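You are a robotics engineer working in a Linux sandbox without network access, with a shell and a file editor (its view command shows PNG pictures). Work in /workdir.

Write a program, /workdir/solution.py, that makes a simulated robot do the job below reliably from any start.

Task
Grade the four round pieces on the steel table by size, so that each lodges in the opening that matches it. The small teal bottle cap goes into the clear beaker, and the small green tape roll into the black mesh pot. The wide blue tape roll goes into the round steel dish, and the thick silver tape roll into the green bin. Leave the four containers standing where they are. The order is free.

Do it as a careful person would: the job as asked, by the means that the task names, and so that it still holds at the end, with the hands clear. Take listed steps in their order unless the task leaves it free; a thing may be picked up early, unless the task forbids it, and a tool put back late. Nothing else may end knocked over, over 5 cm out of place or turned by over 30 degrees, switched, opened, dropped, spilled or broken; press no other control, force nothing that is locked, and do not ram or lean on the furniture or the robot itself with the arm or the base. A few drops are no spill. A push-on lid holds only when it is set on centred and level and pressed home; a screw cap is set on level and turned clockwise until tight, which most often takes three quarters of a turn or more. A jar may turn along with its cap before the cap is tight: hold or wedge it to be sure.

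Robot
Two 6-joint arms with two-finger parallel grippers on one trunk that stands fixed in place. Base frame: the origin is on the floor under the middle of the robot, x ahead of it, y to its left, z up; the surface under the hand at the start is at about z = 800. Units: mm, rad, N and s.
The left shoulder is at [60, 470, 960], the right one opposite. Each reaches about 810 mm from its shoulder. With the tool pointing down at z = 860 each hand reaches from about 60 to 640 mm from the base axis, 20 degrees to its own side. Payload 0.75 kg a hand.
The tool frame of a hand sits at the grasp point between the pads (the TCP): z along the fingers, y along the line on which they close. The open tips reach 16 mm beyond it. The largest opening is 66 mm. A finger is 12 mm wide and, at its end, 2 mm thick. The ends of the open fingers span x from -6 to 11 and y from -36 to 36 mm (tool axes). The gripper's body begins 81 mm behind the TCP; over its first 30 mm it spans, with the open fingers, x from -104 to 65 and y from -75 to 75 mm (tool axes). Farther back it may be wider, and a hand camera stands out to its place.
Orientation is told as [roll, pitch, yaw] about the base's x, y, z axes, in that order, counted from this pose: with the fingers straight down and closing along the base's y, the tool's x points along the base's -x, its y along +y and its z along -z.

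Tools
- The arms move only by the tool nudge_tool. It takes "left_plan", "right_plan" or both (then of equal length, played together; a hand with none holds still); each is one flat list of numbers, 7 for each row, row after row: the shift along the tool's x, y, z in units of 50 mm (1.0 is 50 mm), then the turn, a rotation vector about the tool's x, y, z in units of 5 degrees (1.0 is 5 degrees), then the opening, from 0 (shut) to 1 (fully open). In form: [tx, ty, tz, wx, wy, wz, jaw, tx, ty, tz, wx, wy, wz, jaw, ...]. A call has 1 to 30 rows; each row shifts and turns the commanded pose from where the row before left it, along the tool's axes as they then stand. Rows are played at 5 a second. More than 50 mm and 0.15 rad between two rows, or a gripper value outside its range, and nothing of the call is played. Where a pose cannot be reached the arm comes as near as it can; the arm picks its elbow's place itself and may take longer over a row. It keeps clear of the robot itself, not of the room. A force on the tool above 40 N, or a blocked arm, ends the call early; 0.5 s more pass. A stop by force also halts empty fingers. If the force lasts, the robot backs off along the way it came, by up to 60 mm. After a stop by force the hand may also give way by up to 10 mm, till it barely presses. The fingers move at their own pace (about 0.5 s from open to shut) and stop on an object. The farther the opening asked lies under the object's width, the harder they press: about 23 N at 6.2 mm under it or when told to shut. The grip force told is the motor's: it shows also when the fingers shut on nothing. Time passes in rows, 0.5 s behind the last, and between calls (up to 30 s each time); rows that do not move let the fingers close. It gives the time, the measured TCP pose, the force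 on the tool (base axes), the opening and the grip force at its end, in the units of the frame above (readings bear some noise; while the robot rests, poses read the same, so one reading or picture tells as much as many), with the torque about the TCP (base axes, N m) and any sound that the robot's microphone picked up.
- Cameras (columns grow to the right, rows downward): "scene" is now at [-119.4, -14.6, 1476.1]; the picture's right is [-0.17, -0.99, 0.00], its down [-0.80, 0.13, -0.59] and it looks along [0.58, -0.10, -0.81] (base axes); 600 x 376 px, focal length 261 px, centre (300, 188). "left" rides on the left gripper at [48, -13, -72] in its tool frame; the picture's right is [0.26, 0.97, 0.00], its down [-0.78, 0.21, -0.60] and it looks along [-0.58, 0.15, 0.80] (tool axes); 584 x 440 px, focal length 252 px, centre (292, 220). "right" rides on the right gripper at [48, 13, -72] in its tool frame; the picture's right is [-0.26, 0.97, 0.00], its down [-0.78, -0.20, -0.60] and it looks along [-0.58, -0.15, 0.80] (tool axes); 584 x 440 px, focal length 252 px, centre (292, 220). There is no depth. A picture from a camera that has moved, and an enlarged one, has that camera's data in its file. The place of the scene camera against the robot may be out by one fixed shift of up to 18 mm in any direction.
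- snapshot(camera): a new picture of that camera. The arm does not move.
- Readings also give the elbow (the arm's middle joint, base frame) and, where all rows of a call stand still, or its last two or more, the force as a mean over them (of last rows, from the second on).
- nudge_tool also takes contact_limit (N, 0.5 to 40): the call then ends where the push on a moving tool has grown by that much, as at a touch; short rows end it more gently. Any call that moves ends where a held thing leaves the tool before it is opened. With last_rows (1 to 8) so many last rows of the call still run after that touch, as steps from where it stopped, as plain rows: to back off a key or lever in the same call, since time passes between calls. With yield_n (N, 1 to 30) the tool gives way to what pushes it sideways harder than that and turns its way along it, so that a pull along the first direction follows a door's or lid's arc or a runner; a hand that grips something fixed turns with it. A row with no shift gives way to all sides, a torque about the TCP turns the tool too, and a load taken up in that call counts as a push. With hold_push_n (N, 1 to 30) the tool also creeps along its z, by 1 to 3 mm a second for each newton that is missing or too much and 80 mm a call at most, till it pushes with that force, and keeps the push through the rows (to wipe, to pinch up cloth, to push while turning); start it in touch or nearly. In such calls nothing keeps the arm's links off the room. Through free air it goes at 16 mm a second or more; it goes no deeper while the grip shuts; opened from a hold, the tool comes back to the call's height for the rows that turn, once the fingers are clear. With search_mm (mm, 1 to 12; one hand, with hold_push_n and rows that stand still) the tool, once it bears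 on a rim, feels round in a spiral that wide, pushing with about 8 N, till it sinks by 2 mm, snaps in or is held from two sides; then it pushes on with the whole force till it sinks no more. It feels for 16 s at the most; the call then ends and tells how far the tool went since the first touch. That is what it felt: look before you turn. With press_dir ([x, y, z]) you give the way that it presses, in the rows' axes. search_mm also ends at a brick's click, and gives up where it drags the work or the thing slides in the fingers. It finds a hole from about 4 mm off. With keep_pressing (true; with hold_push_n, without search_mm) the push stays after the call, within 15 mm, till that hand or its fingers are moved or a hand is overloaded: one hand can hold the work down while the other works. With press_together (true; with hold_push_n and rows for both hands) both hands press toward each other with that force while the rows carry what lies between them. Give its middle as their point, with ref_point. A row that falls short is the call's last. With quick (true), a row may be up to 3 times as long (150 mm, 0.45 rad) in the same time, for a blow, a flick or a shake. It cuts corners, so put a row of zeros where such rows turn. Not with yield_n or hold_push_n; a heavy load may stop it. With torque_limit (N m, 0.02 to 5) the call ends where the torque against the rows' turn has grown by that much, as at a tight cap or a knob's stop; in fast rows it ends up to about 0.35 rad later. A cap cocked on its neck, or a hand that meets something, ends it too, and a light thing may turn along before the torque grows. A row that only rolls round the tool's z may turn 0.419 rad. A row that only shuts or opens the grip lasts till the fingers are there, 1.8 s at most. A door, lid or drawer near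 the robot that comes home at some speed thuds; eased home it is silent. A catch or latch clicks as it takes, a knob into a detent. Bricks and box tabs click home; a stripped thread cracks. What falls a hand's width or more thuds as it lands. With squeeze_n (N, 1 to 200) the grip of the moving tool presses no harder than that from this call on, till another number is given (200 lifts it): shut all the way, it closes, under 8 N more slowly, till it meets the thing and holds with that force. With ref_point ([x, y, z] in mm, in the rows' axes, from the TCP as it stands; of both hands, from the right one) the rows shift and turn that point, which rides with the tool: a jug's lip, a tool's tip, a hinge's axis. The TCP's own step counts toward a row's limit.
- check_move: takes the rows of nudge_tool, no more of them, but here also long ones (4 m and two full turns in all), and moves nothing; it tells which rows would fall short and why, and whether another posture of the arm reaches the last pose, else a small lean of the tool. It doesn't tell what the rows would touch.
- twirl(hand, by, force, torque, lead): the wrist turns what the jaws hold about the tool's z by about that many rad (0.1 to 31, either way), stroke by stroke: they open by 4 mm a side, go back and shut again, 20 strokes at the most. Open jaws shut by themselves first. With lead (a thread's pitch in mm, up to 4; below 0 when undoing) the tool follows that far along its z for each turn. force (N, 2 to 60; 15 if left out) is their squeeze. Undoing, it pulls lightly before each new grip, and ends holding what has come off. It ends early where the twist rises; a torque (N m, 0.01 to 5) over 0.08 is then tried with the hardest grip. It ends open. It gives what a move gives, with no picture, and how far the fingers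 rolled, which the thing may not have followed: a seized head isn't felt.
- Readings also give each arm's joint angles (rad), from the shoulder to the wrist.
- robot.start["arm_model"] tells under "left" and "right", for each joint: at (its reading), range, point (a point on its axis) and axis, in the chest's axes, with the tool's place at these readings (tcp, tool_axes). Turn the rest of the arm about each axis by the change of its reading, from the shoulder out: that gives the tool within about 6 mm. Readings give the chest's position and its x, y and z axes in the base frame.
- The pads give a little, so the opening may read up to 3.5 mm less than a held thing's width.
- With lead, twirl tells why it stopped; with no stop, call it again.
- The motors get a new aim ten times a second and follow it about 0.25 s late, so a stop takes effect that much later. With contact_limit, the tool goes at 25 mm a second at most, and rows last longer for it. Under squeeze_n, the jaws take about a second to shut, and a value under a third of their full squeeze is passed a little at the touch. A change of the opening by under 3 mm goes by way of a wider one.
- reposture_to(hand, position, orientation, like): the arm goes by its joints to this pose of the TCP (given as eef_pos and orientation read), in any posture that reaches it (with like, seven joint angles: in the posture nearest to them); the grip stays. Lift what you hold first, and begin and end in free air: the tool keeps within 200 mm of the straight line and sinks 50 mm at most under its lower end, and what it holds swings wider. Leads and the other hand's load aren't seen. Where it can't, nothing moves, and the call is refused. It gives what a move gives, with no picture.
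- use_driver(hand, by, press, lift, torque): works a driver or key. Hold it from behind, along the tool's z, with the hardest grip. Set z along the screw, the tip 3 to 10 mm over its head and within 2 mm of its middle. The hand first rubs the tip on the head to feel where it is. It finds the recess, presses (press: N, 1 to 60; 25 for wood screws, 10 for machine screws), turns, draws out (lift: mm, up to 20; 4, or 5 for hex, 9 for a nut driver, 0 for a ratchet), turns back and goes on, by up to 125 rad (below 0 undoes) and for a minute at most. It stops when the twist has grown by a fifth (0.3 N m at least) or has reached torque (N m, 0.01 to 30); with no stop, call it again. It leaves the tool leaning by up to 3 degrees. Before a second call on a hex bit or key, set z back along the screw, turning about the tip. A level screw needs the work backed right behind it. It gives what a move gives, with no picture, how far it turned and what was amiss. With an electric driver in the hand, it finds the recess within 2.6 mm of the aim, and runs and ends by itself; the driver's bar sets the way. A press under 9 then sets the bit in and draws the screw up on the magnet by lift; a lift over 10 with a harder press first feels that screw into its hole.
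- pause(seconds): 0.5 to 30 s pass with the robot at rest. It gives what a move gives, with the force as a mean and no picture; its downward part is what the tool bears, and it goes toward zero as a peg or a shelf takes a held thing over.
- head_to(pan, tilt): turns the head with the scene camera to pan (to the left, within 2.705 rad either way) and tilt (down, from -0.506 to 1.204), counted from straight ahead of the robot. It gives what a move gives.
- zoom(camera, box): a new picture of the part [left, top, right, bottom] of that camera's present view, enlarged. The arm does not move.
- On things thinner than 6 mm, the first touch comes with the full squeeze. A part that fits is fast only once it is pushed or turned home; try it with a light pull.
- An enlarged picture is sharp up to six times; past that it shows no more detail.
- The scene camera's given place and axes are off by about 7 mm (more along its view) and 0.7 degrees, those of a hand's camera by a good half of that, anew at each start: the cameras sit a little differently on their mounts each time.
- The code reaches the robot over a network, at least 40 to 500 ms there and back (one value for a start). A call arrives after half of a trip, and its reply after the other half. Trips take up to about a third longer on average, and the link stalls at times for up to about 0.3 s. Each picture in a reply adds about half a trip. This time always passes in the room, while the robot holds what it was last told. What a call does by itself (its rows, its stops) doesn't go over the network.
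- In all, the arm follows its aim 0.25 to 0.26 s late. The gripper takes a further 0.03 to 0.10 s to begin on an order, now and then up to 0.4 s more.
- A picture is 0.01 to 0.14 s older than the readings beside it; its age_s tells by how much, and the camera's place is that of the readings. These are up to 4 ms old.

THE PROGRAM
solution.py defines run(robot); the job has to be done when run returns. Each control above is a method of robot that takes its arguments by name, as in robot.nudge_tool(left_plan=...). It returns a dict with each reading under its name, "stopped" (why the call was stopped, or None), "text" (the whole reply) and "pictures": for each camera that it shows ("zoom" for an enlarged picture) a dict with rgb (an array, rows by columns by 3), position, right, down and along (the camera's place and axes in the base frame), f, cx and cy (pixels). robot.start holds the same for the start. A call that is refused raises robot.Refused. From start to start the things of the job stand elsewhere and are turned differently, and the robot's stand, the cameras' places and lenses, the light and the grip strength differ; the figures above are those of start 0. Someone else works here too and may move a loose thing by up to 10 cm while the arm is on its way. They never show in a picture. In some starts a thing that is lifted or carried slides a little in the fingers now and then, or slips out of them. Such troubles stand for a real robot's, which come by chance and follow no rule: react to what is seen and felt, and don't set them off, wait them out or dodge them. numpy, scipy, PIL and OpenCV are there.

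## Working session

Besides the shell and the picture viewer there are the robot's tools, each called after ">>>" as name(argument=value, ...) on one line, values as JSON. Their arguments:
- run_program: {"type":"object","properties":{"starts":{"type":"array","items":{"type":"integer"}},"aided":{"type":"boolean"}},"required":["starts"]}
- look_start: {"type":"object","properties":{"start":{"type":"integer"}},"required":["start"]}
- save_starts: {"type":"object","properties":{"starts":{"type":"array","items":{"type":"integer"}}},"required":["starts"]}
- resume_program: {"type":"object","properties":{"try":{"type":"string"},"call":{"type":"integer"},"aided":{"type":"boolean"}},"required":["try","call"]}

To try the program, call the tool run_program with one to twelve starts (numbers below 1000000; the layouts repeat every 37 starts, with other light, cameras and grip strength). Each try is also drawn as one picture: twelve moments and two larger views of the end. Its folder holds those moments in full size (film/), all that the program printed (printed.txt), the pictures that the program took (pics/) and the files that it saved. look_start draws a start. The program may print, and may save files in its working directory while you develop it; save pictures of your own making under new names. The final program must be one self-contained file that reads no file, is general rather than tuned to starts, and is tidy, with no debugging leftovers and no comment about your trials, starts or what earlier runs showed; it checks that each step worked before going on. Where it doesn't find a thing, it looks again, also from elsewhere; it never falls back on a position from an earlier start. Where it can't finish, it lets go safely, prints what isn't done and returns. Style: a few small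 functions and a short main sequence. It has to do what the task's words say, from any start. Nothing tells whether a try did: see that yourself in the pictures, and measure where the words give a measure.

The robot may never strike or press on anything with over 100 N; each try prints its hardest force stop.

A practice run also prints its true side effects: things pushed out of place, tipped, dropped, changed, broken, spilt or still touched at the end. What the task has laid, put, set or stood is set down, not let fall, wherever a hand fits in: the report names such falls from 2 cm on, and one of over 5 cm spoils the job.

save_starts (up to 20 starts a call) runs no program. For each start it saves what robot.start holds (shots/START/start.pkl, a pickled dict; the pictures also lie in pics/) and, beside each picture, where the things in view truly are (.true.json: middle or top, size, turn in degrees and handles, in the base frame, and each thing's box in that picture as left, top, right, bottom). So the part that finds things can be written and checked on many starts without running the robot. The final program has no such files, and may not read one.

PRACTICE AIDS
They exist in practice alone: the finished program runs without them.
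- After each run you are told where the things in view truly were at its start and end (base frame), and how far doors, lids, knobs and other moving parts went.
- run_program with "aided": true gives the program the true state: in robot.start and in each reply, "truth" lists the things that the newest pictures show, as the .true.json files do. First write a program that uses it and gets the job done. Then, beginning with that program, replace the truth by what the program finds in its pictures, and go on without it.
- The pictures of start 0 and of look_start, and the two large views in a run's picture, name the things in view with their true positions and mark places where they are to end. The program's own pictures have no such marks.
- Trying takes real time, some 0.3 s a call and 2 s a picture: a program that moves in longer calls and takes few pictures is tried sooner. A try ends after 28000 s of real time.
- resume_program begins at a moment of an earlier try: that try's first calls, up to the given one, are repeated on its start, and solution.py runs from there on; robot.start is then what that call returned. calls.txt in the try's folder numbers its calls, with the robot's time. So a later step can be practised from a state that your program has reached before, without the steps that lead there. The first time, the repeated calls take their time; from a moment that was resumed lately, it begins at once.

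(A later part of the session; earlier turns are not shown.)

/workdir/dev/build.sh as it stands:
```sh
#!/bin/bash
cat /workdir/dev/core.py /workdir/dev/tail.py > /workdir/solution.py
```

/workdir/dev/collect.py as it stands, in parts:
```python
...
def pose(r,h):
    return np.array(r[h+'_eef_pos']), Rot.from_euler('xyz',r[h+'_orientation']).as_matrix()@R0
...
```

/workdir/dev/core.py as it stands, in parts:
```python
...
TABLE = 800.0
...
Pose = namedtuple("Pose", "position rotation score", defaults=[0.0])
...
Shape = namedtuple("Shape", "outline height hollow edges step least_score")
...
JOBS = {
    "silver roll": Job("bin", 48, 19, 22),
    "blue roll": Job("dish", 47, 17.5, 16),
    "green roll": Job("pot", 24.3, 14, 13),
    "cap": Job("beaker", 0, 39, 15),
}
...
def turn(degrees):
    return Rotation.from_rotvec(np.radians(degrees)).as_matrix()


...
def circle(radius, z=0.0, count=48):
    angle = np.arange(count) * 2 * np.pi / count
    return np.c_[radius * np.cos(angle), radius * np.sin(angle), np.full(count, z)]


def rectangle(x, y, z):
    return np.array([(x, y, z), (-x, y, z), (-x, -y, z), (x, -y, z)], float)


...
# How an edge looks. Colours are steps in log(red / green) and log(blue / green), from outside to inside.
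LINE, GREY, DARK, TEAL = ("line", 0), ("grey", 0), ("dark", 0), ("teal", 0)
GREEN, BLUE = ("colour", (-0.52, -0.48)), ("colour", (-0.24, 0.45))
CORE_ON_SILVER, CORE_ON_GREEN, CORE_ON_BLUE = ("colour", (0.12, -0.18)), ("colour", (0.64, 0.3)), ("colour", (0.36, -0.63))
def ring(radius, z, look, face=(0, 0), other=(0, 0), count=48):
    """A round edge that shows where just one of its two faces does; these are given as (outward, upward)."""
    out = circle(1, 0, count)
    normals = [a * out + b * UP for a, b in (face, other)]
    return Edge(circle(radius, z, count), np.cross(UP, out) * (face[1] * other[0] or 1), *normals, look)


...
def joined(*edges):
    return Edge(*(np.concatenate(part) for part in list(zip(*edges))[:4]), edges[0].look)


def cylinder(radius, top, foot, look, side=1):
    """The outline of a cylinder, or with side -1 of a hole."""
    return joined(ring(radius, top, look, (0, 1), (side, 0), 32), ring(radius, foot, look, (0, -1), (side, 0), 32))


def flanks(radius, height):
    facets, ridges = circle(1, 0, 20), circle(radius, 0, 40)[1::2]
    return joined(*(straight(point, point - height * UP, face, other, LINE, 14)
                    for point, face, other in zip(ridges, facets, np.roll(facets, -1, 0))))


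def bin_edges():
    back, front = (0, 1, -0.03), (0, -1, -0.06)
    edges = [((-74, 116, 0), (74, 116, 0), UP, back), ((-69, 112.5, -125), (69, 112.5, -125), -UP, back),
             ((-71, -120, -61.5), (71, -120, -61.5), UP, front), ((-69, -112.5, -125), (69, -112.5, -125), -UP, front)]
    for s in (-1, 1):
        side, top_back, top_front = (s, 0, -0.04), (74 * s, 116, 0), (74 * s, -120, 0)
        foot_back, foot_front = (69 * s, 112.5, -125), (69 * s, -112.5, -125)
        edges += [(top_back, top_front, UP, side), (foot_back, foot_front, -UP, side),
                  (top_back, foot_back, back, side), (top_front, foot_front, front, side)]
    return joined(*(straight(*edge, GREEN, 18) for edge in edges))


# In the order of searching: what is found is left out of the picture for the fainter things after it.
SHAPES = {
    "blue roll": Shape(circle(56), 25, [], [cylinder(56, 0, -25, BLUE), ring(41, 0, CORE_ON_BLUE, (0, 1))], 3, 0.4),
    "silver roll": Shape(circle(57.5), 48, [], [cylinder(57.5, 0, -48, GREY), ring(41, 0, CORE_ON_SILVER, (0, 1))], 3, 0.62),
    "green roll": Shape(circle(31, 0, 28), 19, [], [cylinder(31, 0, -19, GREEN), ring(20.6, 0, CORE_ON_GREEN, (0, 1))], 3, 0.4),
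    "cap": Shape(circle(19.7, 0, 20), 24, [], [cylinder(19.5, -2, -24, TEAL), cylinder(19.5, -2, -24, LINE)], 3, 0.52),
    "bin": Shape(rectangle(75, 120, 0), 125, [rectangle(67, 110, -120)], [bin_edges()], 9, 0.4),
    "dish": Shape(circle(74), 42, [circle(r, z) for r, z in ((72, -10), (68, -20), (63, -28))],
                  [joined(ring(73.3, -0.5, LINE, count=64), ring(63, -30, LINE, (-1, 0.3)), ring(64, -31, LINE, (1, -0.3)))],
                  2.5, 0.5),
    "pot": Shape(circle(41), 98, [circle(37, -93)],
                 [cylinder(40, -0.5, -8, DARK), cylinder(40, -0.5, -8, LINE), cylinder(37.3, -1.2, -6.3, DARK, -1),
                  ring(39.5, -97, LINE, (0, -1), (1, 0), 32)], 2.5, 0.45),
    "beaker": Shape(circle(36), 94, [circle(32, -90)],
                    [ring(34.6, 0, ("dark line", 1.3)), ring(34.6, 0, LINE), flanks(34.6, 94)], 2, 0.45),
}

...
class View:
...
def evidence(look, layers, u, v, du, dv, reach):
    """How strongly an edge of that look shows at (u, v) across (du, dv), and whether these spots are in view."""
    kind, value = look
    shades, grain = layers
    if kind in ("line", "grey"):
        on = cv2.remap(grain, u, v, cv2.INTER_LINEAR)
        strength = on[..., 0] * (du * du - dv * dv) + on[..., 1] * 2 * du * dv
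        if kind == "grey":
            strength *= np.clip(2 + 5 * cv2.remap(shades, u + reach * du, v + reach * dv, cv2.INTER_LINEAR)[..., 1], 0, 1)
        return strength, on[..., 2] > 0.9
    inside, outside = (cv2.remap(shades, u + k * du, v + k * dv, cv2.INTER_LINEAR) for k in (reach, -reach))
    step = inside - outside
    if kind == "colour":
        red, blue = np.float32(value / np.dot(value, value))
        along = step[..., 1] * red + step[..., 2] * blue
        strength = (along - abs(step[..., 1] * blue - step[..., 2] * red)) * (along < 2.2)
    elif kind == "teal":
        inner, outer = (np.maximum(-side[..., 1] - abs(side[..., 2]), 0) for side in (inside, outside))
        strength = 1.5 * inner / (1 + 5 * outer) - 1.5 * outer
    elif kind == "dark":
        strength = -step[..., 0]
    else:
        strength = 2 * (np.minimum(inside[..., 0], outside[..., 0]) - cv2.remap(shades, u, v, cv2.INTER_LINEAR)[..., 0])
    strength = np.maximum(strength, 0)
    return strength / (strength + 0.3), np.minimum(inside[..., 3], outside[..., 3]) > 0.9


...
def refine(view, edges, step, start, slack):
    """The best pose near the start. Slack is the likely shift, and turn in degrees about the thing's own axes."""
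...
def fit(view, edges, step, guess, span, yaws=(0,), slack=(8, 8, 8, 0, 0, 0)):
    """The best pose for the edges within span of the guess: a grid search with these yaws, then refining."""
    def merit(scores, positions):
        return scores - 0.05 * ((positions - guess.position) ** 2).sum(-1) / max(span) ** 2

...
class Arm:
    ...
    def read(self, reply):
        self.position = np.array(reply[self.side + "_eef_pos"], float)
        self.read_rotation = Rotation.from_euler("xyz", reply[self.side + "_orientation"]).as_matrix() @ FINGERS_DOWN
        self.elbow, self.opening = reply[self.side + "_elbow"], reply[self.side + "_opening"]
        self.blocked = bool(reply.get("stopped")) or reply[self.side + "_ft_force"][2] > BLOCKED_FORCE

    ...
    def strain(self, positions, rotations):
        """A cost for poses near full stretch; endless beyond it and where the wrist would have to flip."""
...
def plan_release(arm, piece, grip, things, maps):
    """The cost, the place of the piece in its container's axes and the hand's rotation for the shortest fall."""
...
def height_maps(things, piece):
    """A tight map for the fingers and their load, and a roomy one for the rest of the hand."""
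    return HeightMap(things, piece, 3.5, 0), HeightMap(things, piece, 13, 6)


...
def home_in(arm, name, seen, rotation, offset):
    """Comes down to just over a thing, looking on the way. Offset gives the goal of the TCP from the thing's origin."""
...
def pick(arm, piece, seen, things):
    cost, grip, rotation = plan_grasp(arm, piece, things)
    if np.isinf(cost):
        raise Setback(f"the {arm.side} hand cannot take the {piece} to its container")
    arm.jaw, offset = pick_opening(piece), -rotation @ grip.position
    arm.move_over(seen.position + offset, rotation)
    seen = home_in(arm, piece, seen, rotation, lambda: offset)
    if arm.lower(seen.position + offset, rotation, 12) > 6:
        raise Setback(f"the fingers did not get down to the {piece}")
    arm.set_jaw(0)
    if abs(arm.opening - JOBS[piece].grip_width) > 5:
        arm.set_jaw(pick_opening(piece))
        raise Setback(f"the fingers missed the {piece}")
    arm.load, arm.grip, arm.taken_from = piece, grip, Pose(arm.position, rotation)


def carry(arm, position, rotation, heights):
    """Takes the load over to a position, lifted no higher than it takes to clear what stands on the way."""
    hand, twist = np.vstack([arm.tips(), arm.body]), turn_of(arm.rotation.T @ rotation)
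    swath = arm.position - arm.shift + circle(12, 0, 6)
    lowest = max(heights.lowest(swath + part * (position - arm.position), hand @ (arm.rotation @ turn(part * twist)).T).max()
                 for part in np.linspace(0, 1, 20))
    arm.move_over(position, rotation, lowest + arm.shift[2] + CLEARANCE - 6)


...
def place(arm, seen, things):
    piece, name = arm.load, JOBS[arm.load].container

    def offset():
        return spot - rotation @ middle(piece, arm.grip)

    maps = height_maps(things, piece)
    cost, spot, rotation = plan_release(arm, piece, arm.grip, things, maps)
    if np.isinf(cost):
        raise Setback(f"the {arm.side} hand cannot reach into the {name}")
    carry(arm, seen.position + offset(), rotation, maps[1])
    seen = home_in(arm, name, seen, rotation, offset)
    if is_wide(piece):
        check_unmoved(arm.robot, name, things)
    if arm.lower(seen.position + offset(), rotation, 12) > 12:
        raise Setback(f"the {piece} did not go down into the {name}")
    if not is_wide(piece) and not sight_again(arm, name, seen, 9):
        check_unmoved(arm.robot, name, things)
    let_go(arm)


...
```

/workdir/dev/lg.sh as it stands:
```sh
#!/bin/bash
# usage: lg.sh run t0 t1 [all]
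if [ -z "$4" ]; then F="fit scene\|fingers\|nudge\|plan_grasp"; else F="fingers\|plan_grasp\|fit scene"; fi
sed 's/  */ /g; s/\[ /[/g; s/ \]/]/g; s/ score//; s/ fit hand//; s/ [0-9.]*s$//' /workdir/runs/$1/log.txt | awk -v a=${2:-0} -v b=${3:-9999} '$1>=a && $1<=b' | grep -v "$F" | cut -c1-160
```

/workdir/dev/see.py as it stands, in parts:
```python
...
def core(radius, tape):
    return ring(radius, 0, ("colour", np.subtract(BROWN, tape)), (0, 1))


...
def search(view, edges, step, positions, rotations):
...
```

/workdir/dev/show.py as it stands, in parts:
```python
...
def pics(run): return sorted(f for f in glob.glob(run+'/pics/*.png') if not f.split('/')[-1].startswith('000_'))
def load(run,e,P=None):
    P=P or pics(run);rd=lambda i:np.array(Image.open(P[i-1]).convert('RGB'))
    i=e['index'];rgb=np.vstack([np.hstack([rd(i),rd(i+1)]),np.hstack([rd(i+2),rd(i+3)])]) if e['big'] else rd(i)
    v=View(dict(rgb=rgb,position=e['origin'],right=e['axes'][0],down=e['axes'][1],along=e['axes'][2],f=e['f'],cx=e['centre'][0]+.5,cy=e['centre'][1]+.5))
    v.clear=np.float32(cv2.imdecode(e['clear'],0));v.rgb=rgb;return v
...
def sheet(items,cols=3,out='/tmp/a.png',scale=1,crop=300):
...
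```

```bash
cd /workdir/dev; python3 - <<'E'
from show import *
sheet([('/workdir/runs/021_start128',9),('/workdir/runs/021_start128',10),('/workdir/runs/020_start118',9),('/workdir/runs/021_start121',9)],2,crop=440,scale=1.2)
E
cd ..; bash dev/lg.sh 021_start128 75 125 | grep "bin"; for s in 118 120 121 123 124 125 126 127 129 130; do bash dev/lg.sh 021_start$s 25 125 | grep "pic.* bin"; done
```

```text
 79.2 #58 first_sight bin
 89.9 #60 pic19 bin 0.54 [555.1 -477. 921.8] moved [3. 10.8 1.9] vs true [12.1 5. -3.2]
113.7 #75 home_in bin
114.7 #77 pic23 bin 0.39 [545.3 -480.8 922.3] moved [-14.3 -2.7 -1.6] vs true [2.3 1.2 -2.7]
116.3 #79 pic24 bin 0.36 [543.6 -480.4 922.] moved [-1.7 0.4 -0.3] vs true [0.6 1.6 -3.]
116.3 #79 homed bin goal [547.3 -433.9 849.1] off [-0.9 0. -123.5]
116.3 #79 CHECK bin grip [2.3 -46.8 -6.9] want [0. 0. -90.] believed [0.5 -0. 33.6] ERROR [0.5 2. -2.6]
 44.3 #26 pic9 bin 0.46 [630.8 -352.7 928.9] moved [-10.9 3.4 -2.1] vs true [1.8 -2.7 3.9]
 45.8 #28 pic10 bin 0.37 [629.4 -352.9 927.6] moved [-1.3 -0.1 -1.4] vs true [0.4 -2.9 2.6]
 55.0 #27 pic9 bin 0.36 [529.6 -162.2 920.6] moved [-0.2 1.5 -2.] vs true [13.6 5.8 -4.4]
 57.6 #29 pic10 bin 0.35 [519.2 -163.9 920.3] moved [-10.5 -1.8 -0.4] vs true [3.2 4.1 -4.7]
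 60.2 #31 pic11 bin 0.35 [515.3 -164.7 920.2] moved [-3.8 -0.7 -0.] vs true [-0.7 3.3 -4.8]
 62.6 #33 pic12 bin 0.37 [513.2 -165.4 920.5] moved [-2.1 -0.7 0.2] vs true [-2.8 2.6 -4.5]
 45.1 #27 pic9 bin 0.32 [635.1 -350.5 929.9] moved [-2.8 3.4 2.1] vs true [11.1 -0.5 4.9]
 46.8 #29 pic10 bin 0.33 [635. -349.9 931.4] moved [-0.2 0.5 1.5] vs true [11. 0.1 6.4]
 44.3 #26 pic9 bin 0.48 [513.4 -335.3 925.8] moved [-3.4 3.2 -0.5] vs true [7.4 -3.3 0.8]
 46.0 #28 pic10 bin 0.37 [512.1 -332.9 925.7] moved [-1.4 2.5 -0.1] vs true [6.1 -0.9 0.7]
 47.7 #30 pic11 bin 0.35 [512.9 -337.8 924.6] moved [0.8 -4.9 -1.1] vs true [6.9 -5.8 -0.4]
 49.5 #32 pic12 bin 0.29 [514.5 -340.1 922.8] moved [1.6 -2.3 -1.8] vs true [8.5 -8.1 -2.2]
 51.2 #34 pic13 bin 0.42 [511.3 -335.2 923.7] moved [-3.2 4.9 0.9] vs true [5.3 -3.2 -1.3]
 50.1 #28 pic9 bin 0.46 [532.2 -339.5 926.2] moved [-7.7 10.5 -0.7] vs true [3.2 -1.5 1.2]
 54.5 #32 pic10 bin 0.40 [531.7 -339.4 926.6] moved [-0.5 0. 0.3] vs true [2.7 -1.4 1.6]
 56.5 #34 pic11 bin 0.42 [531.5 -338.8 926.5] moved [-0.1 0.7 -0.1] vs true [2.5 -0.8 1.5]
 58.5 #36 pic12 bin 0.40 [531.3 -339.4 926.9] moved [-0.3 -0.7 0.4] vs true [2.3 -1.4 1.9]
 41.4 #27 pic12 bin 0.58 [542.4 -336.9 926.5] moved [10.7 7.3 1.3] vs true [8.4 8.1 1.5]
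 66.5 #45 pic16 bin 0.40 [536.6 -342.9 926.3] moved [-8.2 -6.4 -1.5] vs true [2.6 2.1 1.3]
 68.2 #47 pic17 bin 0.38 [538.4 -343. 924.9] moved [1.8 -0.1 -1.4] vs true [4.4 2. -0.1]
 47.4 #31 pic10 bin 0.41 [508. -327.7 926.9] moved [-5.4 6.6 -0.2] vs true [-0. -4.7 1.9]
 49.1 #33 pic11 bin 0.28 [508. -325.3 926.9] moved [0. 2.4 0.] vs true [0. -2.3 1.9]
 52.1 #26 pic12 bin 0.58 [606.8 -423.2 927.] moved [9.2 -2.2 0.9] vs true [12.8 1.8 2.]
 88.5 #45 pic16 bin 0.35 [597.4 -417.8 928.1] moved [-11. 2.7 0.1] vs true [3.4 7.2 3.1]
 91.1 #47 pic17 bin 0.32 [596.4 -413.3 928.6] moved [-1.1 4.6 0.4] vs true [2.4 11.7 3.6]
 93.4 #49 pic18 bin 0.33 [596.9 -414.3 928.2] moved [0.6 -1.1 -0.4] vs true [2.9 10.7 3.2]
 46.7 #26 pic9 bin 0.40 [533.2 -168. 934.9] moved [-10.9 -19.6 -1.7] vs true [1.2 5. 9.9]
 48.8 #28 pic10 bin 0.33 [523.8 -170.9 934.6] moved [-9.4 -2.9 -0.3] vs true [-8.2 2.1 9.6]
 50.5 #30 pic11 bin 0.42 [536.3 -169.7 934.9] moved [12.5 1.3 0.3] vs true [4.3 3.3 9.9]
 53.6 #33 pic12 bin 0.32 [532.2 -170.6 934.7] moved [-4.2 -0.9 -0.2] vs true [0.2 2.4 9.7]
 55.4 #35 pic13 bin 0.32 [527. -170.3 934.7] moved [-5.1 0.3 0.1] vs true [-5. 2.7 9.7]
 42.5 #26 pic9 bin 0.36 [552.8 -397.5 927.2] moved [-10.7 -8.6 0.3] vs true [5.8 -8.5 2.2]
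 44.2 #28 pic10 bin 0.28 [550.2 -392.6 927.6] moved [-2.6 4.8 0.4] vs true [3.2 -3.6 2.6]
 45.7 #30 pic11 bin 0.30 [550.1 -392.6 927.4] moved [-0.1 0. -0.2] vs true [3.1 -3.6 2.4]
```

View /tmp/a.png

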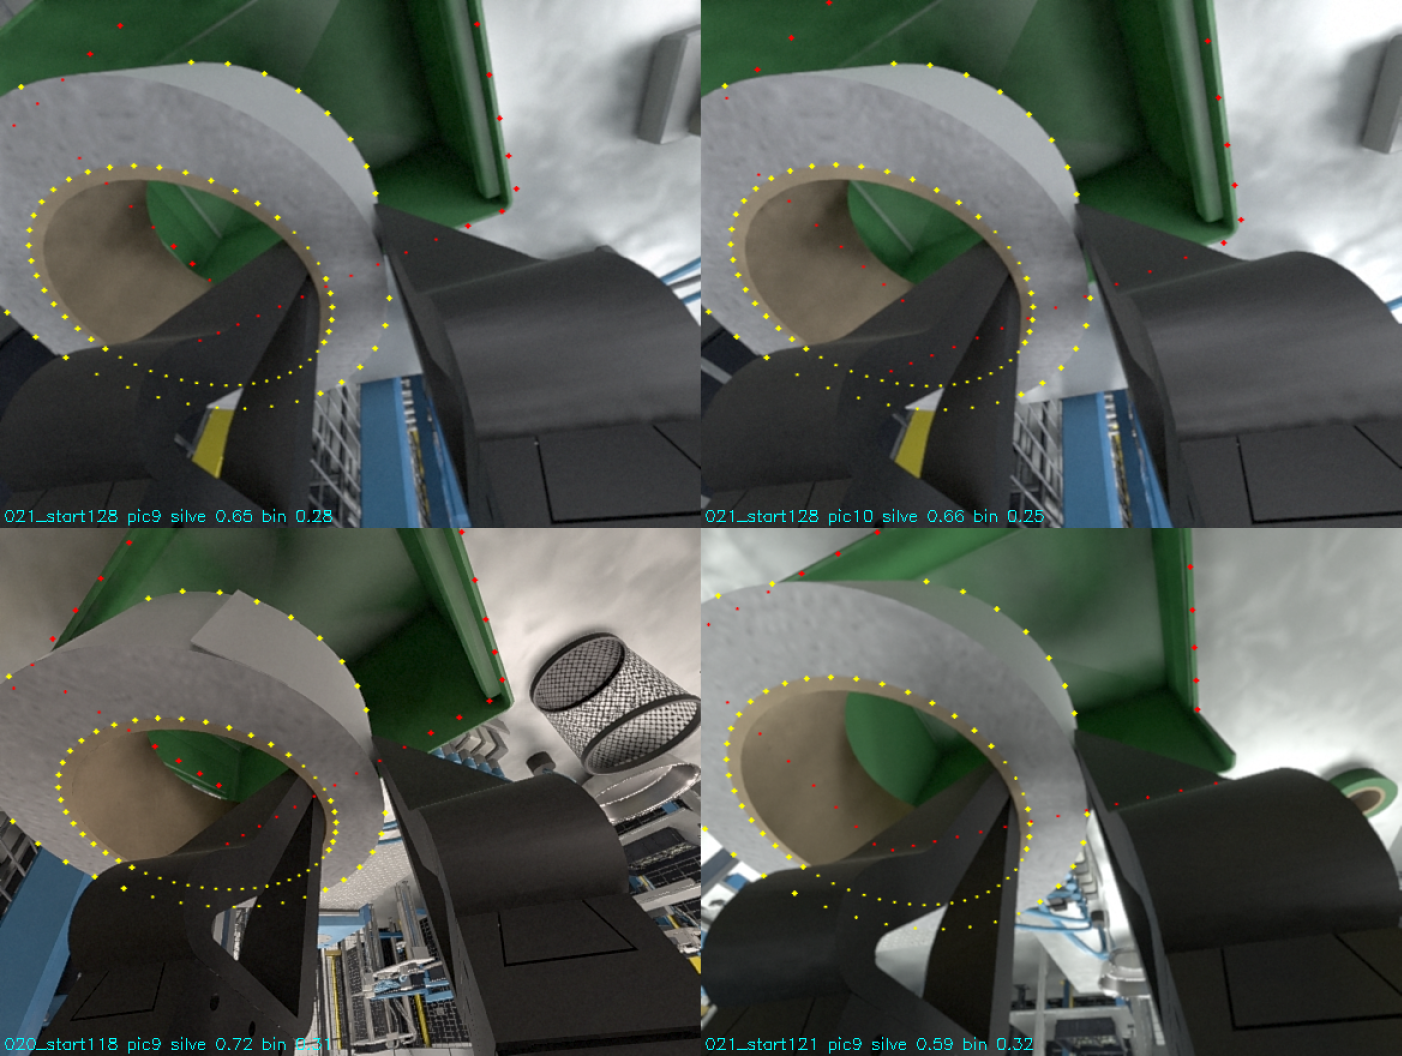

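```bash
cd /workdir/dev; cat > t_pred.py <<'E'
import glob,pickle,re,sys
from core import *
np.set_printoptions(precision=1,suppress=True,linewidth=150)
def vec(s): return np.array([float(x) for x in s.split()])
rows={}
for run in sorted(glob.glob('../runs/02[01]_start*')):
    L=pickle.load(open(run+'/log.pkl','rb')); T=open(run+'/log.txt').read().split('\n')
    scene={};firsts={};last={};mode=None
    it=iter(L)
    for l in T:
        m=re.search(r' fit (scene|hand) pic\d+ (.*?) score',l)
        if m:
            e=next(it); p=e['result'][0]; n=e['name']
            if n=='fingers': continue
            if m.group(1)=='scene':
                if e['span'][0]>200:
                    ray=p-e['origin']; scene[n]=e['origin']+ray*(TABLE+SHAPES[n].height-e['origin'][2])/ray[2]
            elif e['slack'][5]==0 and e['slack'][3]==8 and e['span'][0]==54: pass
            elif e['result'][2]>.7*SHAPES[n].least_score:
                if mode==('pick',n) : last[n]=p
                if mode==('place',n): last[n]=p
            continue
        m=re.search(r'first_sight (.*)',l)
        if m: cur=m.group(1); mode=('first',cur)
        m=re.search(r'shift \[(.*?)\]',l)
        if m: firsts[cur]=scene[cur]+vec(m.group(1)); last[cur]=firsts[cur]
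        m=re.search(r'home_in (.*)',l)
        if m and 'SETBACK' not in l: mode=('pick' if m.group(1) in JOBS else 'place',m.group(1))
        m=re.search(r'CHECK (\w+) .*ERROR \[(.*?)\]',l)
        if m:
            c=m.group(1); piece=[p for p in JOBS if JOBS[p].container==c][0]
            ideal=last[c]-vec(m.group(2))
            via=scene[c]+last[piece]-scene[piece]
            rows.setdefault(c,[]).append(np.r_[firsts[c]-ideal,via-ideal,last[c]-ideal])
for c,r in rows.items():
    r=np.array(r);r=r[abs(r[:,:6]).max(1)<40]
    avg=(r[:,:3]+r[:,3:6])/2
    print(c,len(r))
    for n,a in (('first',r[:,:3]),('via piece',r[:,3:6]),('avg',avg),('final',r[:,6:])):
        print('  %-10s mean'%n,a.mean(0),'sd',a.std(0),'max',abs(a).max(0))
E
python3 t_pred.py
```

```text
bin 25
  first      mean [ 6.1  0.9 -0.6] sd [9.6 8.8 5.2] max [19.9 27.6 20. ]
  via piece  mean [-1.  -1.6 -0.3] sd [4.8 5.4 1.2] max [11.  11.8  2.5]
  avg        mean [ 2.5 -0.3 -0.4] sd [6.1 5.7 2.5] max [12.4 13.9  8.9]
  final      mean [ 1.8  0.3 -1. ] sd [5.5 3.3 4.9] max [19.9  8.2 18.3]
dish 22
  first      mean [-2.8  0.7  1.2] sd [2.4 4.5 2.1] max [ 7.1 10.5  8.7]
  via piece  mean [-0.7 -1.1 -0.9] sd [5.4 3.9 3.4] max [13.1 10.7 10.5]
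  avg        mean [-1.7 -0.2  0.2] sd [3.1 3.5 2.3] max [8.5 9.9 5.1]
  final      mean [-1.2  0.6  0.8] sd [1.5 2.6 1.7] max [4.1 9.1 4. ]
pot 23
  first      mean [ 0.6 -0.5  2. ] sd [2.1 2.4 1.5] max [3.7 5.1 5.8]
  via piece  mean [-0.1 -2.3 -0.2] sd [3.5 4.1 1.9] max [ 8.1 10.7  4.5]
  avg        mean [ 0.2 -1.4  0.9] sd [2.2 2.9 1.4] max [4.3 6.9 3.7]
  final      mean [-0.3  0.5  1.9] sd [1.7 0.6 1. ] max [7.3 1.7 2.9]
beaker 23
  first      mean [ 0.3  0.1 -2.3] sd [4.2 2.  2.4] max [13.5  4.8  9. ]
  via piece  mean [ 0.3 -0.9 -1. ] sd [4.5 3.9 2.2] max [10.7  8.3  4.3]
  avg        mean [ 0.3 -0.4 -1.6] sd [4.  2.8 1.9] max [12.1  5.5  5.7]
  final      mean [-0.1  0.1 -0.8] sd [1.3 1.5 1.4] max [2.5 3.8 3.4]
```

```bash
cd /workdir/dev; cat > t_binclose.py <<'E'
import glob,pickle,re,sys,time
import core
from core import *
from show import load,pics
np.set_printoptions(precision=1,suppress=True,linewidth=150)
def vec(s): return np.array([float(x) for x in s.split()])
cases=[]
for run in sorted(glob.glob('../runs/02[01]_start*')):
    L=pickle.load(open(run+'/log.pkl','rb')); T=open(run+'/log.txt').read().split('\n');P=pics(run)
    it=iter(L);es=[]
    for l in T:
        m=re.search(r' fit (scene|hand) pic\d+ (.*?) score',l)
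        if m:
            e=next(it)
            if e['name']=='bin' and e['slack'][2]==2:
                es.append(e)
                last=e['result'][0] if e['result'][2]>.28 else e['guess'][0]
        m=re.search(r'CHECK bin .*ERROR \[(.*?)\]',l)
        if m:
            ideal=last-vec(m.group(1))
            cases.append((run,ideal,[(e,load(run,e,P)) for e in es[:2]+es[2:][-1:]]));es=[]
src=open('core.py').read()
def edges(sp):
    g=dict(core.__dict__);i=src.index('def bin_edges');j=src.index('# In the order of')
    exec(src[i:j].replace('GREEN, 18','GREEN, %g'%sp),g);return [g['bin_edges']()]
for sp,step,slack,thr in ((18,9,(8,8,2,0,0,5),.28),(9,9,(8,8,2,0,0,5),.28),(9,5,(8,8,2,0,0,5),.28),(9,5,(6,6,1,0,0,2),.28),(18,9,(6,6,1,0,0,2),.28),(12,9,(8,8,2,0,0,5),.28)):
    E=edges(sp);rng=np.random.default_rng(0);errs=[];sc=[]
    for run,ideal,views in cases:
        for k in range(3):
            seen=Pose(ideal+rng.normal(size=3)*(5,5.5,1.2),views[0][0]['guess'][1])
            for n,(e,v) in enumerate(views):
                s=21 if n==0 else 12
                r=fit(v,E,step,seen,(s,s,0),[-5,0,5],slack);sc.append(r.score)
                if r.score>thr: seen=r
            errs.append(seen.position-ideal)
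    errs=np.array(errs);print(sp,step,slack,'mean',errs.mean(0),'sd',errs.std(0),'max',abs(errs).max(0),'score pct',100*np.percentile(sc,[0,10,50]))
E
time python3 t_binclose.py
```

```text
Still running in the background as job /tmp/bash_jobs.1000/cbe487848e4c (pid 7082).
```

```bash
cat /tmp/bash_jobs.1000/cbe487848e4c/stdout /tmp/bash_jobs.1000/cbe487848e4c/stderr; top -bn1 | head -12; free -m
```

```text
top - 03:50:03 up  8:01,  0 users,  load average: 3.21, 3.07, 2.59
Tasks: 84 total, 4 running, 80 sleep, 0 d-sleep, 0 stopped, 0 zombie
%Cpu(s):  0.7 us, 69.0 sy,  0.0 ni,  2.1 id, 22.1 wa,  0.0 hi,  1.4 si,  4.8 st 
MiB Mem :   3984.7 total,     80.9 free,   3903.8 used,     40.5 buff/cache     
MiB Swap:      0.0 total,      0.0 free,      0.0 used.     80.9 avail Mem 

  PID USER      PR  NI    VIRT    RES    SHR S  %CPU  %MEM     TIME+ COMMAND
   51 root      20   0       0      0      0 R  80.2   0.0  14:11.37 kswapd0
 7085 agent     20   0 4331752   3.7g   1496 R  23.8  95.0   5:21.59 python3.13
 7321 agent     20   0    7028    392    284 R   5.9   0.0   0:00.14 head
    1 root      10 -10   65508  13712  10132 S   0.0   0.3   1:29.05 process_a+
    2 root      20   0       0      0      0 S   0.0   0.0   0:00.00 kthreadd
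               total        used        free      shared  buff/cache   available
Mem:            3984        3899          85          13          37          85
Swap:              0           0           0
```

```bash
kill -- -$(cat /tmp/bash_jobs.1000/cbe487848e4c/pid); sleep 3; cd /workdir/dev; sed -i 's/sc.append(r.score)/sc.append(r.score);v.layers={}/' t_binclose.py; time timeout 500 python3 -u t_binclose.py
```

```text
18 9 (8, 8, 2, 0, 0, 5) mean [ 0.8  0.7 -0.3] sd [2.7 3.7 1.4] max [ 7.9 22.8  3.8] score pct [24.8 29.4 36.3]
9 9 (8, 8, 2, 0, 0, 5) mean [ 0.8  0.1 -0.4] sd [3.3 3.  1.6] max [13.4 10.7  4.9] score pct [25.1 30.3 36.5]
9 5 (8, 8, 2, 0, 0, 5) mean [ 0.6  0.4 -0.1] sd [2.8 3.8 1.5] max [ 7.2 23.6  3.5] score pct [23.2 29.1 34.4]
9 5 (6, 6, 1, 0, 0, 2) mean [ 0.6 -0.1  0. ] sd [2.9 2.9 1.2] max [ 7.1 10.7  2.7] score pct [21.3 28.2 33.7]
18 9 (6, 6, 1, 0, 0, 2) mean [ 1.1  0.4 -0.1] sd [2.7 2.9 1.2] max [7.3 8.1 3.3] score pct [25.  29.  35.2]
12 9 (8, 8, 2, 0, 0, 5) mean [ 0.8 -0.  -0.2] sd [2.7 3.3 1.4] max [ 7.7 11.7  3.8] score pct [24.3 30.  35.9]
real	2m20.589s
user	2m15.806s
sys	0m3.435s
```

```bash
cd /workdir; python3 - <<'E'
p='dev/core.py'; s=open(p).read()
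def rep(old,new):
    global s
    assert s.count(old)==1,(s.count(old),old); s=s.replace(old,new)
rep("""    seen = home_in(arm, piece, seen, rotation, lambda: offset)
""","""    seen = home_in(arm, piece, seen, rotation, lambda: offset)
    arm.shift = seen.position - things[piece].position
""")
rep("""    maps = height_maps(things, piece)
    cost, spot, rotation = plan_release(arm, piece, arm.grip, things, maps)
""","""    # The bin has to be sighted from afar, so the close look at the piece tells its place better.
    if name == "bin" and np.linalg.norm(things[name].position + arm.shift - seen.position) < 40:
        seen = seen._replace(position=things[name].position + arm.shift)
    maps = height_maps(things, piece)
    cost, spot, rotation = plan_release(arm, piece, arm.grip, things, maps)
""")
open(p,'w').write(s)
E
awk 'length>120{print FILENAME":"NR": "length": "$0}' dev/core.py; python3 -m pyflakes dev/core.py 2>&1 | head
```

```text
dev/core.py:92: 123: CORE_ON_SILVER, CORE_ON_GREEN, CORE_ON_BLUE = ("colour", (0.12, -0.18)), ("colour", (0.64, 0.3)), ("colour", (0.36, -0.63))
dev/core.py:141: 125:     "silver roll": Shape(circle(57.5), 48, [], [cylinder(57.5, 0, -48, GREY), ring(41, 0, CORE_ON_SILVER, (0, 1))], 3, 0.62),
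dev/core.py:142: 128:     "green roll": Shape(circle(31, 0, 28), 19, [], [cylinder(31, 0, -19, GREEN), ring(20.6, 0, CORE_ON_GREEN, (0, 1))], 3, 0.4),
dev/core.py:146: 125:                   [joined(ring(73.3, -0.5, LINE, count=64), ring(63, -30, LINE, (-1, 0.3)), ring(64, -31, LINE, (1, -0.3)))],
dev/core.py:216: 129:         self.grain = np.dstack([across ** 2 - down ** 2, 2 * across * down]) / (energy + 3 * np.median(energy) + 1e-6)[..., None]
dev/core.py:244: 135:             self.layers[blur] = [np.dstack([cv2.GaussianBlur(layer, (0, 0), blur), self.clear]) for layer in (self.shades, self.grain)]
dev/core.py:256: 122:             strength *= np.clip(2 + 5 * cv2.remap(shades, u + reach * du, v + reach * dv, cv2.INTER_LINEAR)[..., 1], 0, 1)
dev/core.py:281: 123:         side = np.float32(places @ face.T + (points * face).sum(1) <= 0) - (places @ other.T + (points * other).sum(1) < 0)
dev/core.py:312: 125:         result = minimize(cost, amounts, method="Nelder-Mead", options=dict(initial_simplex=simplex, xatol=0.01, fatol=1e-3))
dev/core.py:322: 127:     xs, ys, zs = (np.arange(-(reach // size), reach // size + 1) * size for reach, size in zip(span, (step, step, 1.5 * step)))
dev/core.py:330: 132:     return max((refine(view, edges, step, start, slack) for start in starts[:4]), key=lambda pose: merit(pose.score, pose.position))
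dev/core.py:598: 132:         positions[:, 2] = np.maximum(maps[0].lowest(positions, near @ rotation.T), maps[1].lowest(positions, arm.body @ rotation.T))
dev/core.py:634: 123:             tight, roomy = (max(0, heights.lowest(position[None], hand @ rotation.T)[0] - position[2]) for heights in maps)
dev/core.py:722: 131:         options.append((crowding + 20 * overlap + 3 * outside + arm.strain(stroke, rotation).max() + 0.3 * lean, stroke, rotation))
dev/core.py:753: 125:     lowest = max(heights.lowest(swath + part * (position - arm.position), hand @ (arm.rotation @ turn(part * twist)).T).max()
python3.13: No module named pyflakes
```

```bash
cd /workdir; python3 - <<'E'
p='dev/core.py'; s=open(p).read()
def rep(old,new):
    global s
    assert s.count(old)==1,(s.count(old),old); s=s.replace(old,new)
rep('''CORE_ON_SILVER, CORE_ON_GREEN, CORE_ON_BLUE = ("colour", (0.12, -0.18)), ("colour", (0.64, 0.3)), ("colour", (0.36, -0.63))
''','''SILVER_CORE, GREEN_CORE, BLUE_CORE = ("colour", (0.12, -0.18)), ("colour", (0.64, 0.3)), ("colour", (0.36, -0.63))
''')
rep('''    "blue roll": Shape(circle(56), 25, [], [cylinder(56, 0, -25, BLUE), ring(41, 0, CORE_ON_BLUE, (0, 1))], 3, 0.4),
    "silver roll": Shape(circle(57.5), 48, [], [cylinder(57.5, 0, -48, GREY), ring(41, 0, CORE_ON_SILVER, (0, 1))], 3, 0.62),
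    "green roll": Shape(circle(31, 0, 28), 19, [], [cylinder(31, 0, -19, GREEN), ring(20.6, 0, CORE_ON_GREEN, (0, 1))], 3, 0.4),
    "cap": Shape(circle(19.7, 0, 20), 24, [], [cylinder(19.5, -2, -24, TEAL), cylinder(19.5, -2, -24, LINE)], 3, 0.52),
    "bin": Shape(rectangle(75, 120, 0), 125, [rectangle(67, 110, -120)], [bin_edges()], 9, 0.4),
    "dish": Shape(circle(74), 42, [circle(r, z) for r, z in ((72, -10), (68, -20), (63, -28))],
                  [joined(ring(73.3, -0.5, LINE, count=64), ring(63, -30, LINE, (-1, 0.3)), ring(64, -31, LINE, (1, -0.3)))],
                  2.5, 0.5),
    "pot": Shape(circle(41), 98, [circle(37, -93)],
                 [cylinder(40, -0.5, -8, DARK), cylinder(40, -0.5, -8, LINE), cylinder(37.3, -1.2, -6.3, DARK, -1),
                  ring(39.5, -97, LINE, (0, -1), (1, 0), 32)], 2.5, 0.45),
    "beaker": Shape(circle(36), 94, [circle(32, -90)],
                    [ring(34.6, 0, ("dark line", 1.3)), ring(34.6, 0, LINE), flanks(34.6, 94)], 2, 0.45),
''','''    "blue roll": Shape(circle(56), 25, hollow=[], step=3, least_score=0.4,
                       edges=[cylinder(56, 0, -25, BLUE), ring(41, 0, BLUE_CORE, (0, 1))]),
    "silver roll": Shape(circle(57.5), 48, hollow=[], step=3, least_score=0.62,
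                         edges=[cylinder(57.5, 0, -48, GREY), ring(41, 0, SILVER_CORE, (0, 1))]),
    "green roll": Shape(circle(31, 0, 28), 19, hollow=[], step=3, least_score=0.4,
                        edges=[cylinder(31, 0, -19, GREEN), ring(20.6, 0, GREEN_CORE, (0, 1))]),
    "cap": Shape(circle(19.7, 0, 20), 24, hollow=[], step=3, least_score=0.52,
                 edges=[cylinder(19.5, -2, -24, TEAL), cylinder(19.5, -2, -24, LINE)]),
    "bin": Shape(rectangle(75, 120, 0), 125, hollow=[rectangle(67, 110, -120)], step=9, least_score=0.4,
                 edges=[bin_edges()]),
    "dish": Shape(circle(74), 42, hollow=[circle(72, -10), circle(68, -20), circle(63, -28)], step=2.5, least_score=0.5,
                  edges=[joined(ring(73.3, -0.5, LINE, count=64), ring(63, -30, LINE, (-1, 0.3)),
                                ring(64, -31, LINE, (1, -0.3)))]),
    "pot": Shape(circle(41), 98, hollow=[circle(37, -93)], step=2.5, least_score=0.45,
                 edges=[cylinder(40, -0.5, -8, DARK), cylinder(40, -0.5, -8, LINE),
                        cylinder(37.3, -1.2, -6.3, DARK, -1), ring(39.5, -97, LINE, (0, -1), (1, 0), 32)]),
    "beaker": Shape(circle(36), 94, hollow=[circle(32, -90)], step=2, least_score=0.45,
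                    edges=[ring(34.6, 0, DARK_LINE), ring(34.6, 0, LINE), flanks(34.6, 94)]),
''')
rep('''LINE, GREY, DARK, TEAL = ("line", 0), ("grey", 0), ("dark", 0), ("teal", 0)
''','''LINE, GREY, DARK, TEAL, DARK_LINE = ("line", 0), ("grey", 0), ("dark", 0), ("teal", 0), ("dark line", 1.3)
''')
rep('''        self.grain = np.dstack([across ** 2 - down ** 2, 2 * across * down]) / (energy + 3 * np.median(energy) + 1e-6)[..., None]
''','''        energy = energy + 3 * np.median(energy) + 1e-6
        self.grain = np.dstack([across ** 2 - down ** 2, 2 * across * down]) / energy[..., None]
''')
rep('''            self.layers[blur] = [np.dstack([cv2.GaussianBlur(layer, (0, 0), blur), self.clear]) for layer in (self.shades, self.grain)]
''','''            self.layers[blur] = [np.dstack([cv2.GaussianBlur(layer, (0, 0), blur), self.clear])
                                 for layer in (self.shades, self.grain)]
''')
rep('''            strength *= np.clip(2 + 5 * cv2.remap(shades, u + reach * du, v + reach * dv, cv2.INTER_LINEAR)[..., 1], 0, 1)
''','''            redness = cv2.remap(shades, u + reach * du, v + reach * dv, cv2.INTER_LINEAR)[..., 1]
            strength *= np.clip(2 + 5 * redness, 0, 1)
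''')
rep('''        strength = 2 * (np.minimum(inside[..., 0], outside[..., 0]) - cv2.remap(shades, u, v, cv2.INTER_LINEAR)[..., 0])
''','''        on = cv2.remap(shades, u, v, cv2.INTER_LINEAR)
        strength = 2 * (np.minimum(inside, outside) - on)[..., 0]
''')
rep('''        side = np.float32(places @ face.T + (points * face).sum(1) <= 0) - (places @ other.T + (points * other).sum(1) < 0)
''','''        face_away, other_away = (places @ normals.T + (points * normals).sum(1) for normals in (face, other))
        side = np.float32(face_away <= 0) - (other_away < 0)
''')
rep('''        result = minimize(cost, amounts, method="Nelder-Mead", options=dict(initial_simplex=simplex, xatol=0.01, fatol=1e-3))
''','''        options = dict(initial_simplex=simplex, xatol=0.01, fatol=1e-3)
        result = minimize(cost, amounts, method="Nelder-Mead", options=options)
''')
rep('''    xs, ys, zs = (np.arange(-(reach // size), reach // size + 1) * size for reach, size in zip(span, (step, step, 1.5 * step)))
''','''    xs, ys, zs = (np.arange(-(reach // size), reach // size + 1) * size
                  for reach, size in zip(span, (step, step, 1.5 * step)))
''')
rep('''    return max((refine(view, edges, step, start, slack) for start in starts[:4]), key=lambda pose: merit(pose.score, pose.position))
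''','''    refined = [refine(view, edges, step, start, slack) for start in starts[:4]]
    return max(refined, key=lambda pose: merit(pose.score, pose.position))
''')
rep('''        positions[:, 2] = np.maximum(maps[0].lowest(positions, near @ rotation.T), maps[1].lowest(positions, arm.body @ rotation.T))
''','''        positions[:, 2] = np.maximum(maps[0].lowest(positions, near @ rotation.T),
                                     maps[1].lowest(positions, arm.body @ rotation.T))
''')
rep('''            tight, roomy = (max(0, heights.lowest(position[None], hand @ rotation.T)[0] - position[2]) for heights in maps)
''','''            tight, roomy = (max(0, heights.lowest(position[None], hand @ rotation.T)[0] - position[2])
                            for heights in maps)
''')
rep('''        options.append((crowding + 20 * overlap + 3 * outside + arm.strain(stroke, rotation).max() + 0.3 * lean, stroke, rotation))
''','''        cost = crowding + 20 * overlap + 3 * outside + arm.strain(stroke, rotation).max() + 0.3 * lean
        options.append((cost, stroke, rotation))
''')
rep('''    swath = arm.position - arm.shift + circle(12, 0, 6)
    lowest = max(heights.lowest(swath + part * (position - arm.position), hand @ (arm.rotation @ turn(part * twist)).T).max()
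''','''    swath, way = arm.position - arm.shift + circle(12, 0, 6), position - arm.position
    lowest = max(heights.lowest(swath + part * way, hand @ (arm.rotation @ turn(part * twist)).T).max()
''')
open(p,'w').write(s)
E
awk 'length>120{print FILENAME":"NR": "length": "$0}' dev/core.py; python3 -c "
import ast,sys
t=ast.parse(open('/workdir/dev/core.py').read())
names=[n.id for n in ast.walk(t) if isinstance(n,ast.Name) and isinstance(n.ctx,ast.Load)]+[n.attr for n in ast.walk(t) if isinstance(n,ast.Attribute) and isinstance(n.ctx,ast.Load)]
defs=[n.name for n in ast.walk(t) if isinstance(n,(ast.FunctionDef,ast.ClassDef))]+[n.id for n in ast.walk(t) if isinstance(n,ast.Name) and isinstance(n.ctx,ast.Store)]+[n.attr for n in ast.walk(t) if isinstance(n,ast.Attribute) and isinstance(n.ctx,ast.Store)]
print(set(defs)-set(names))"; bash dev/build.sh; wc -l dev/core.py
```

```text
{'__init__', '_'}
914 dev/core.py
```

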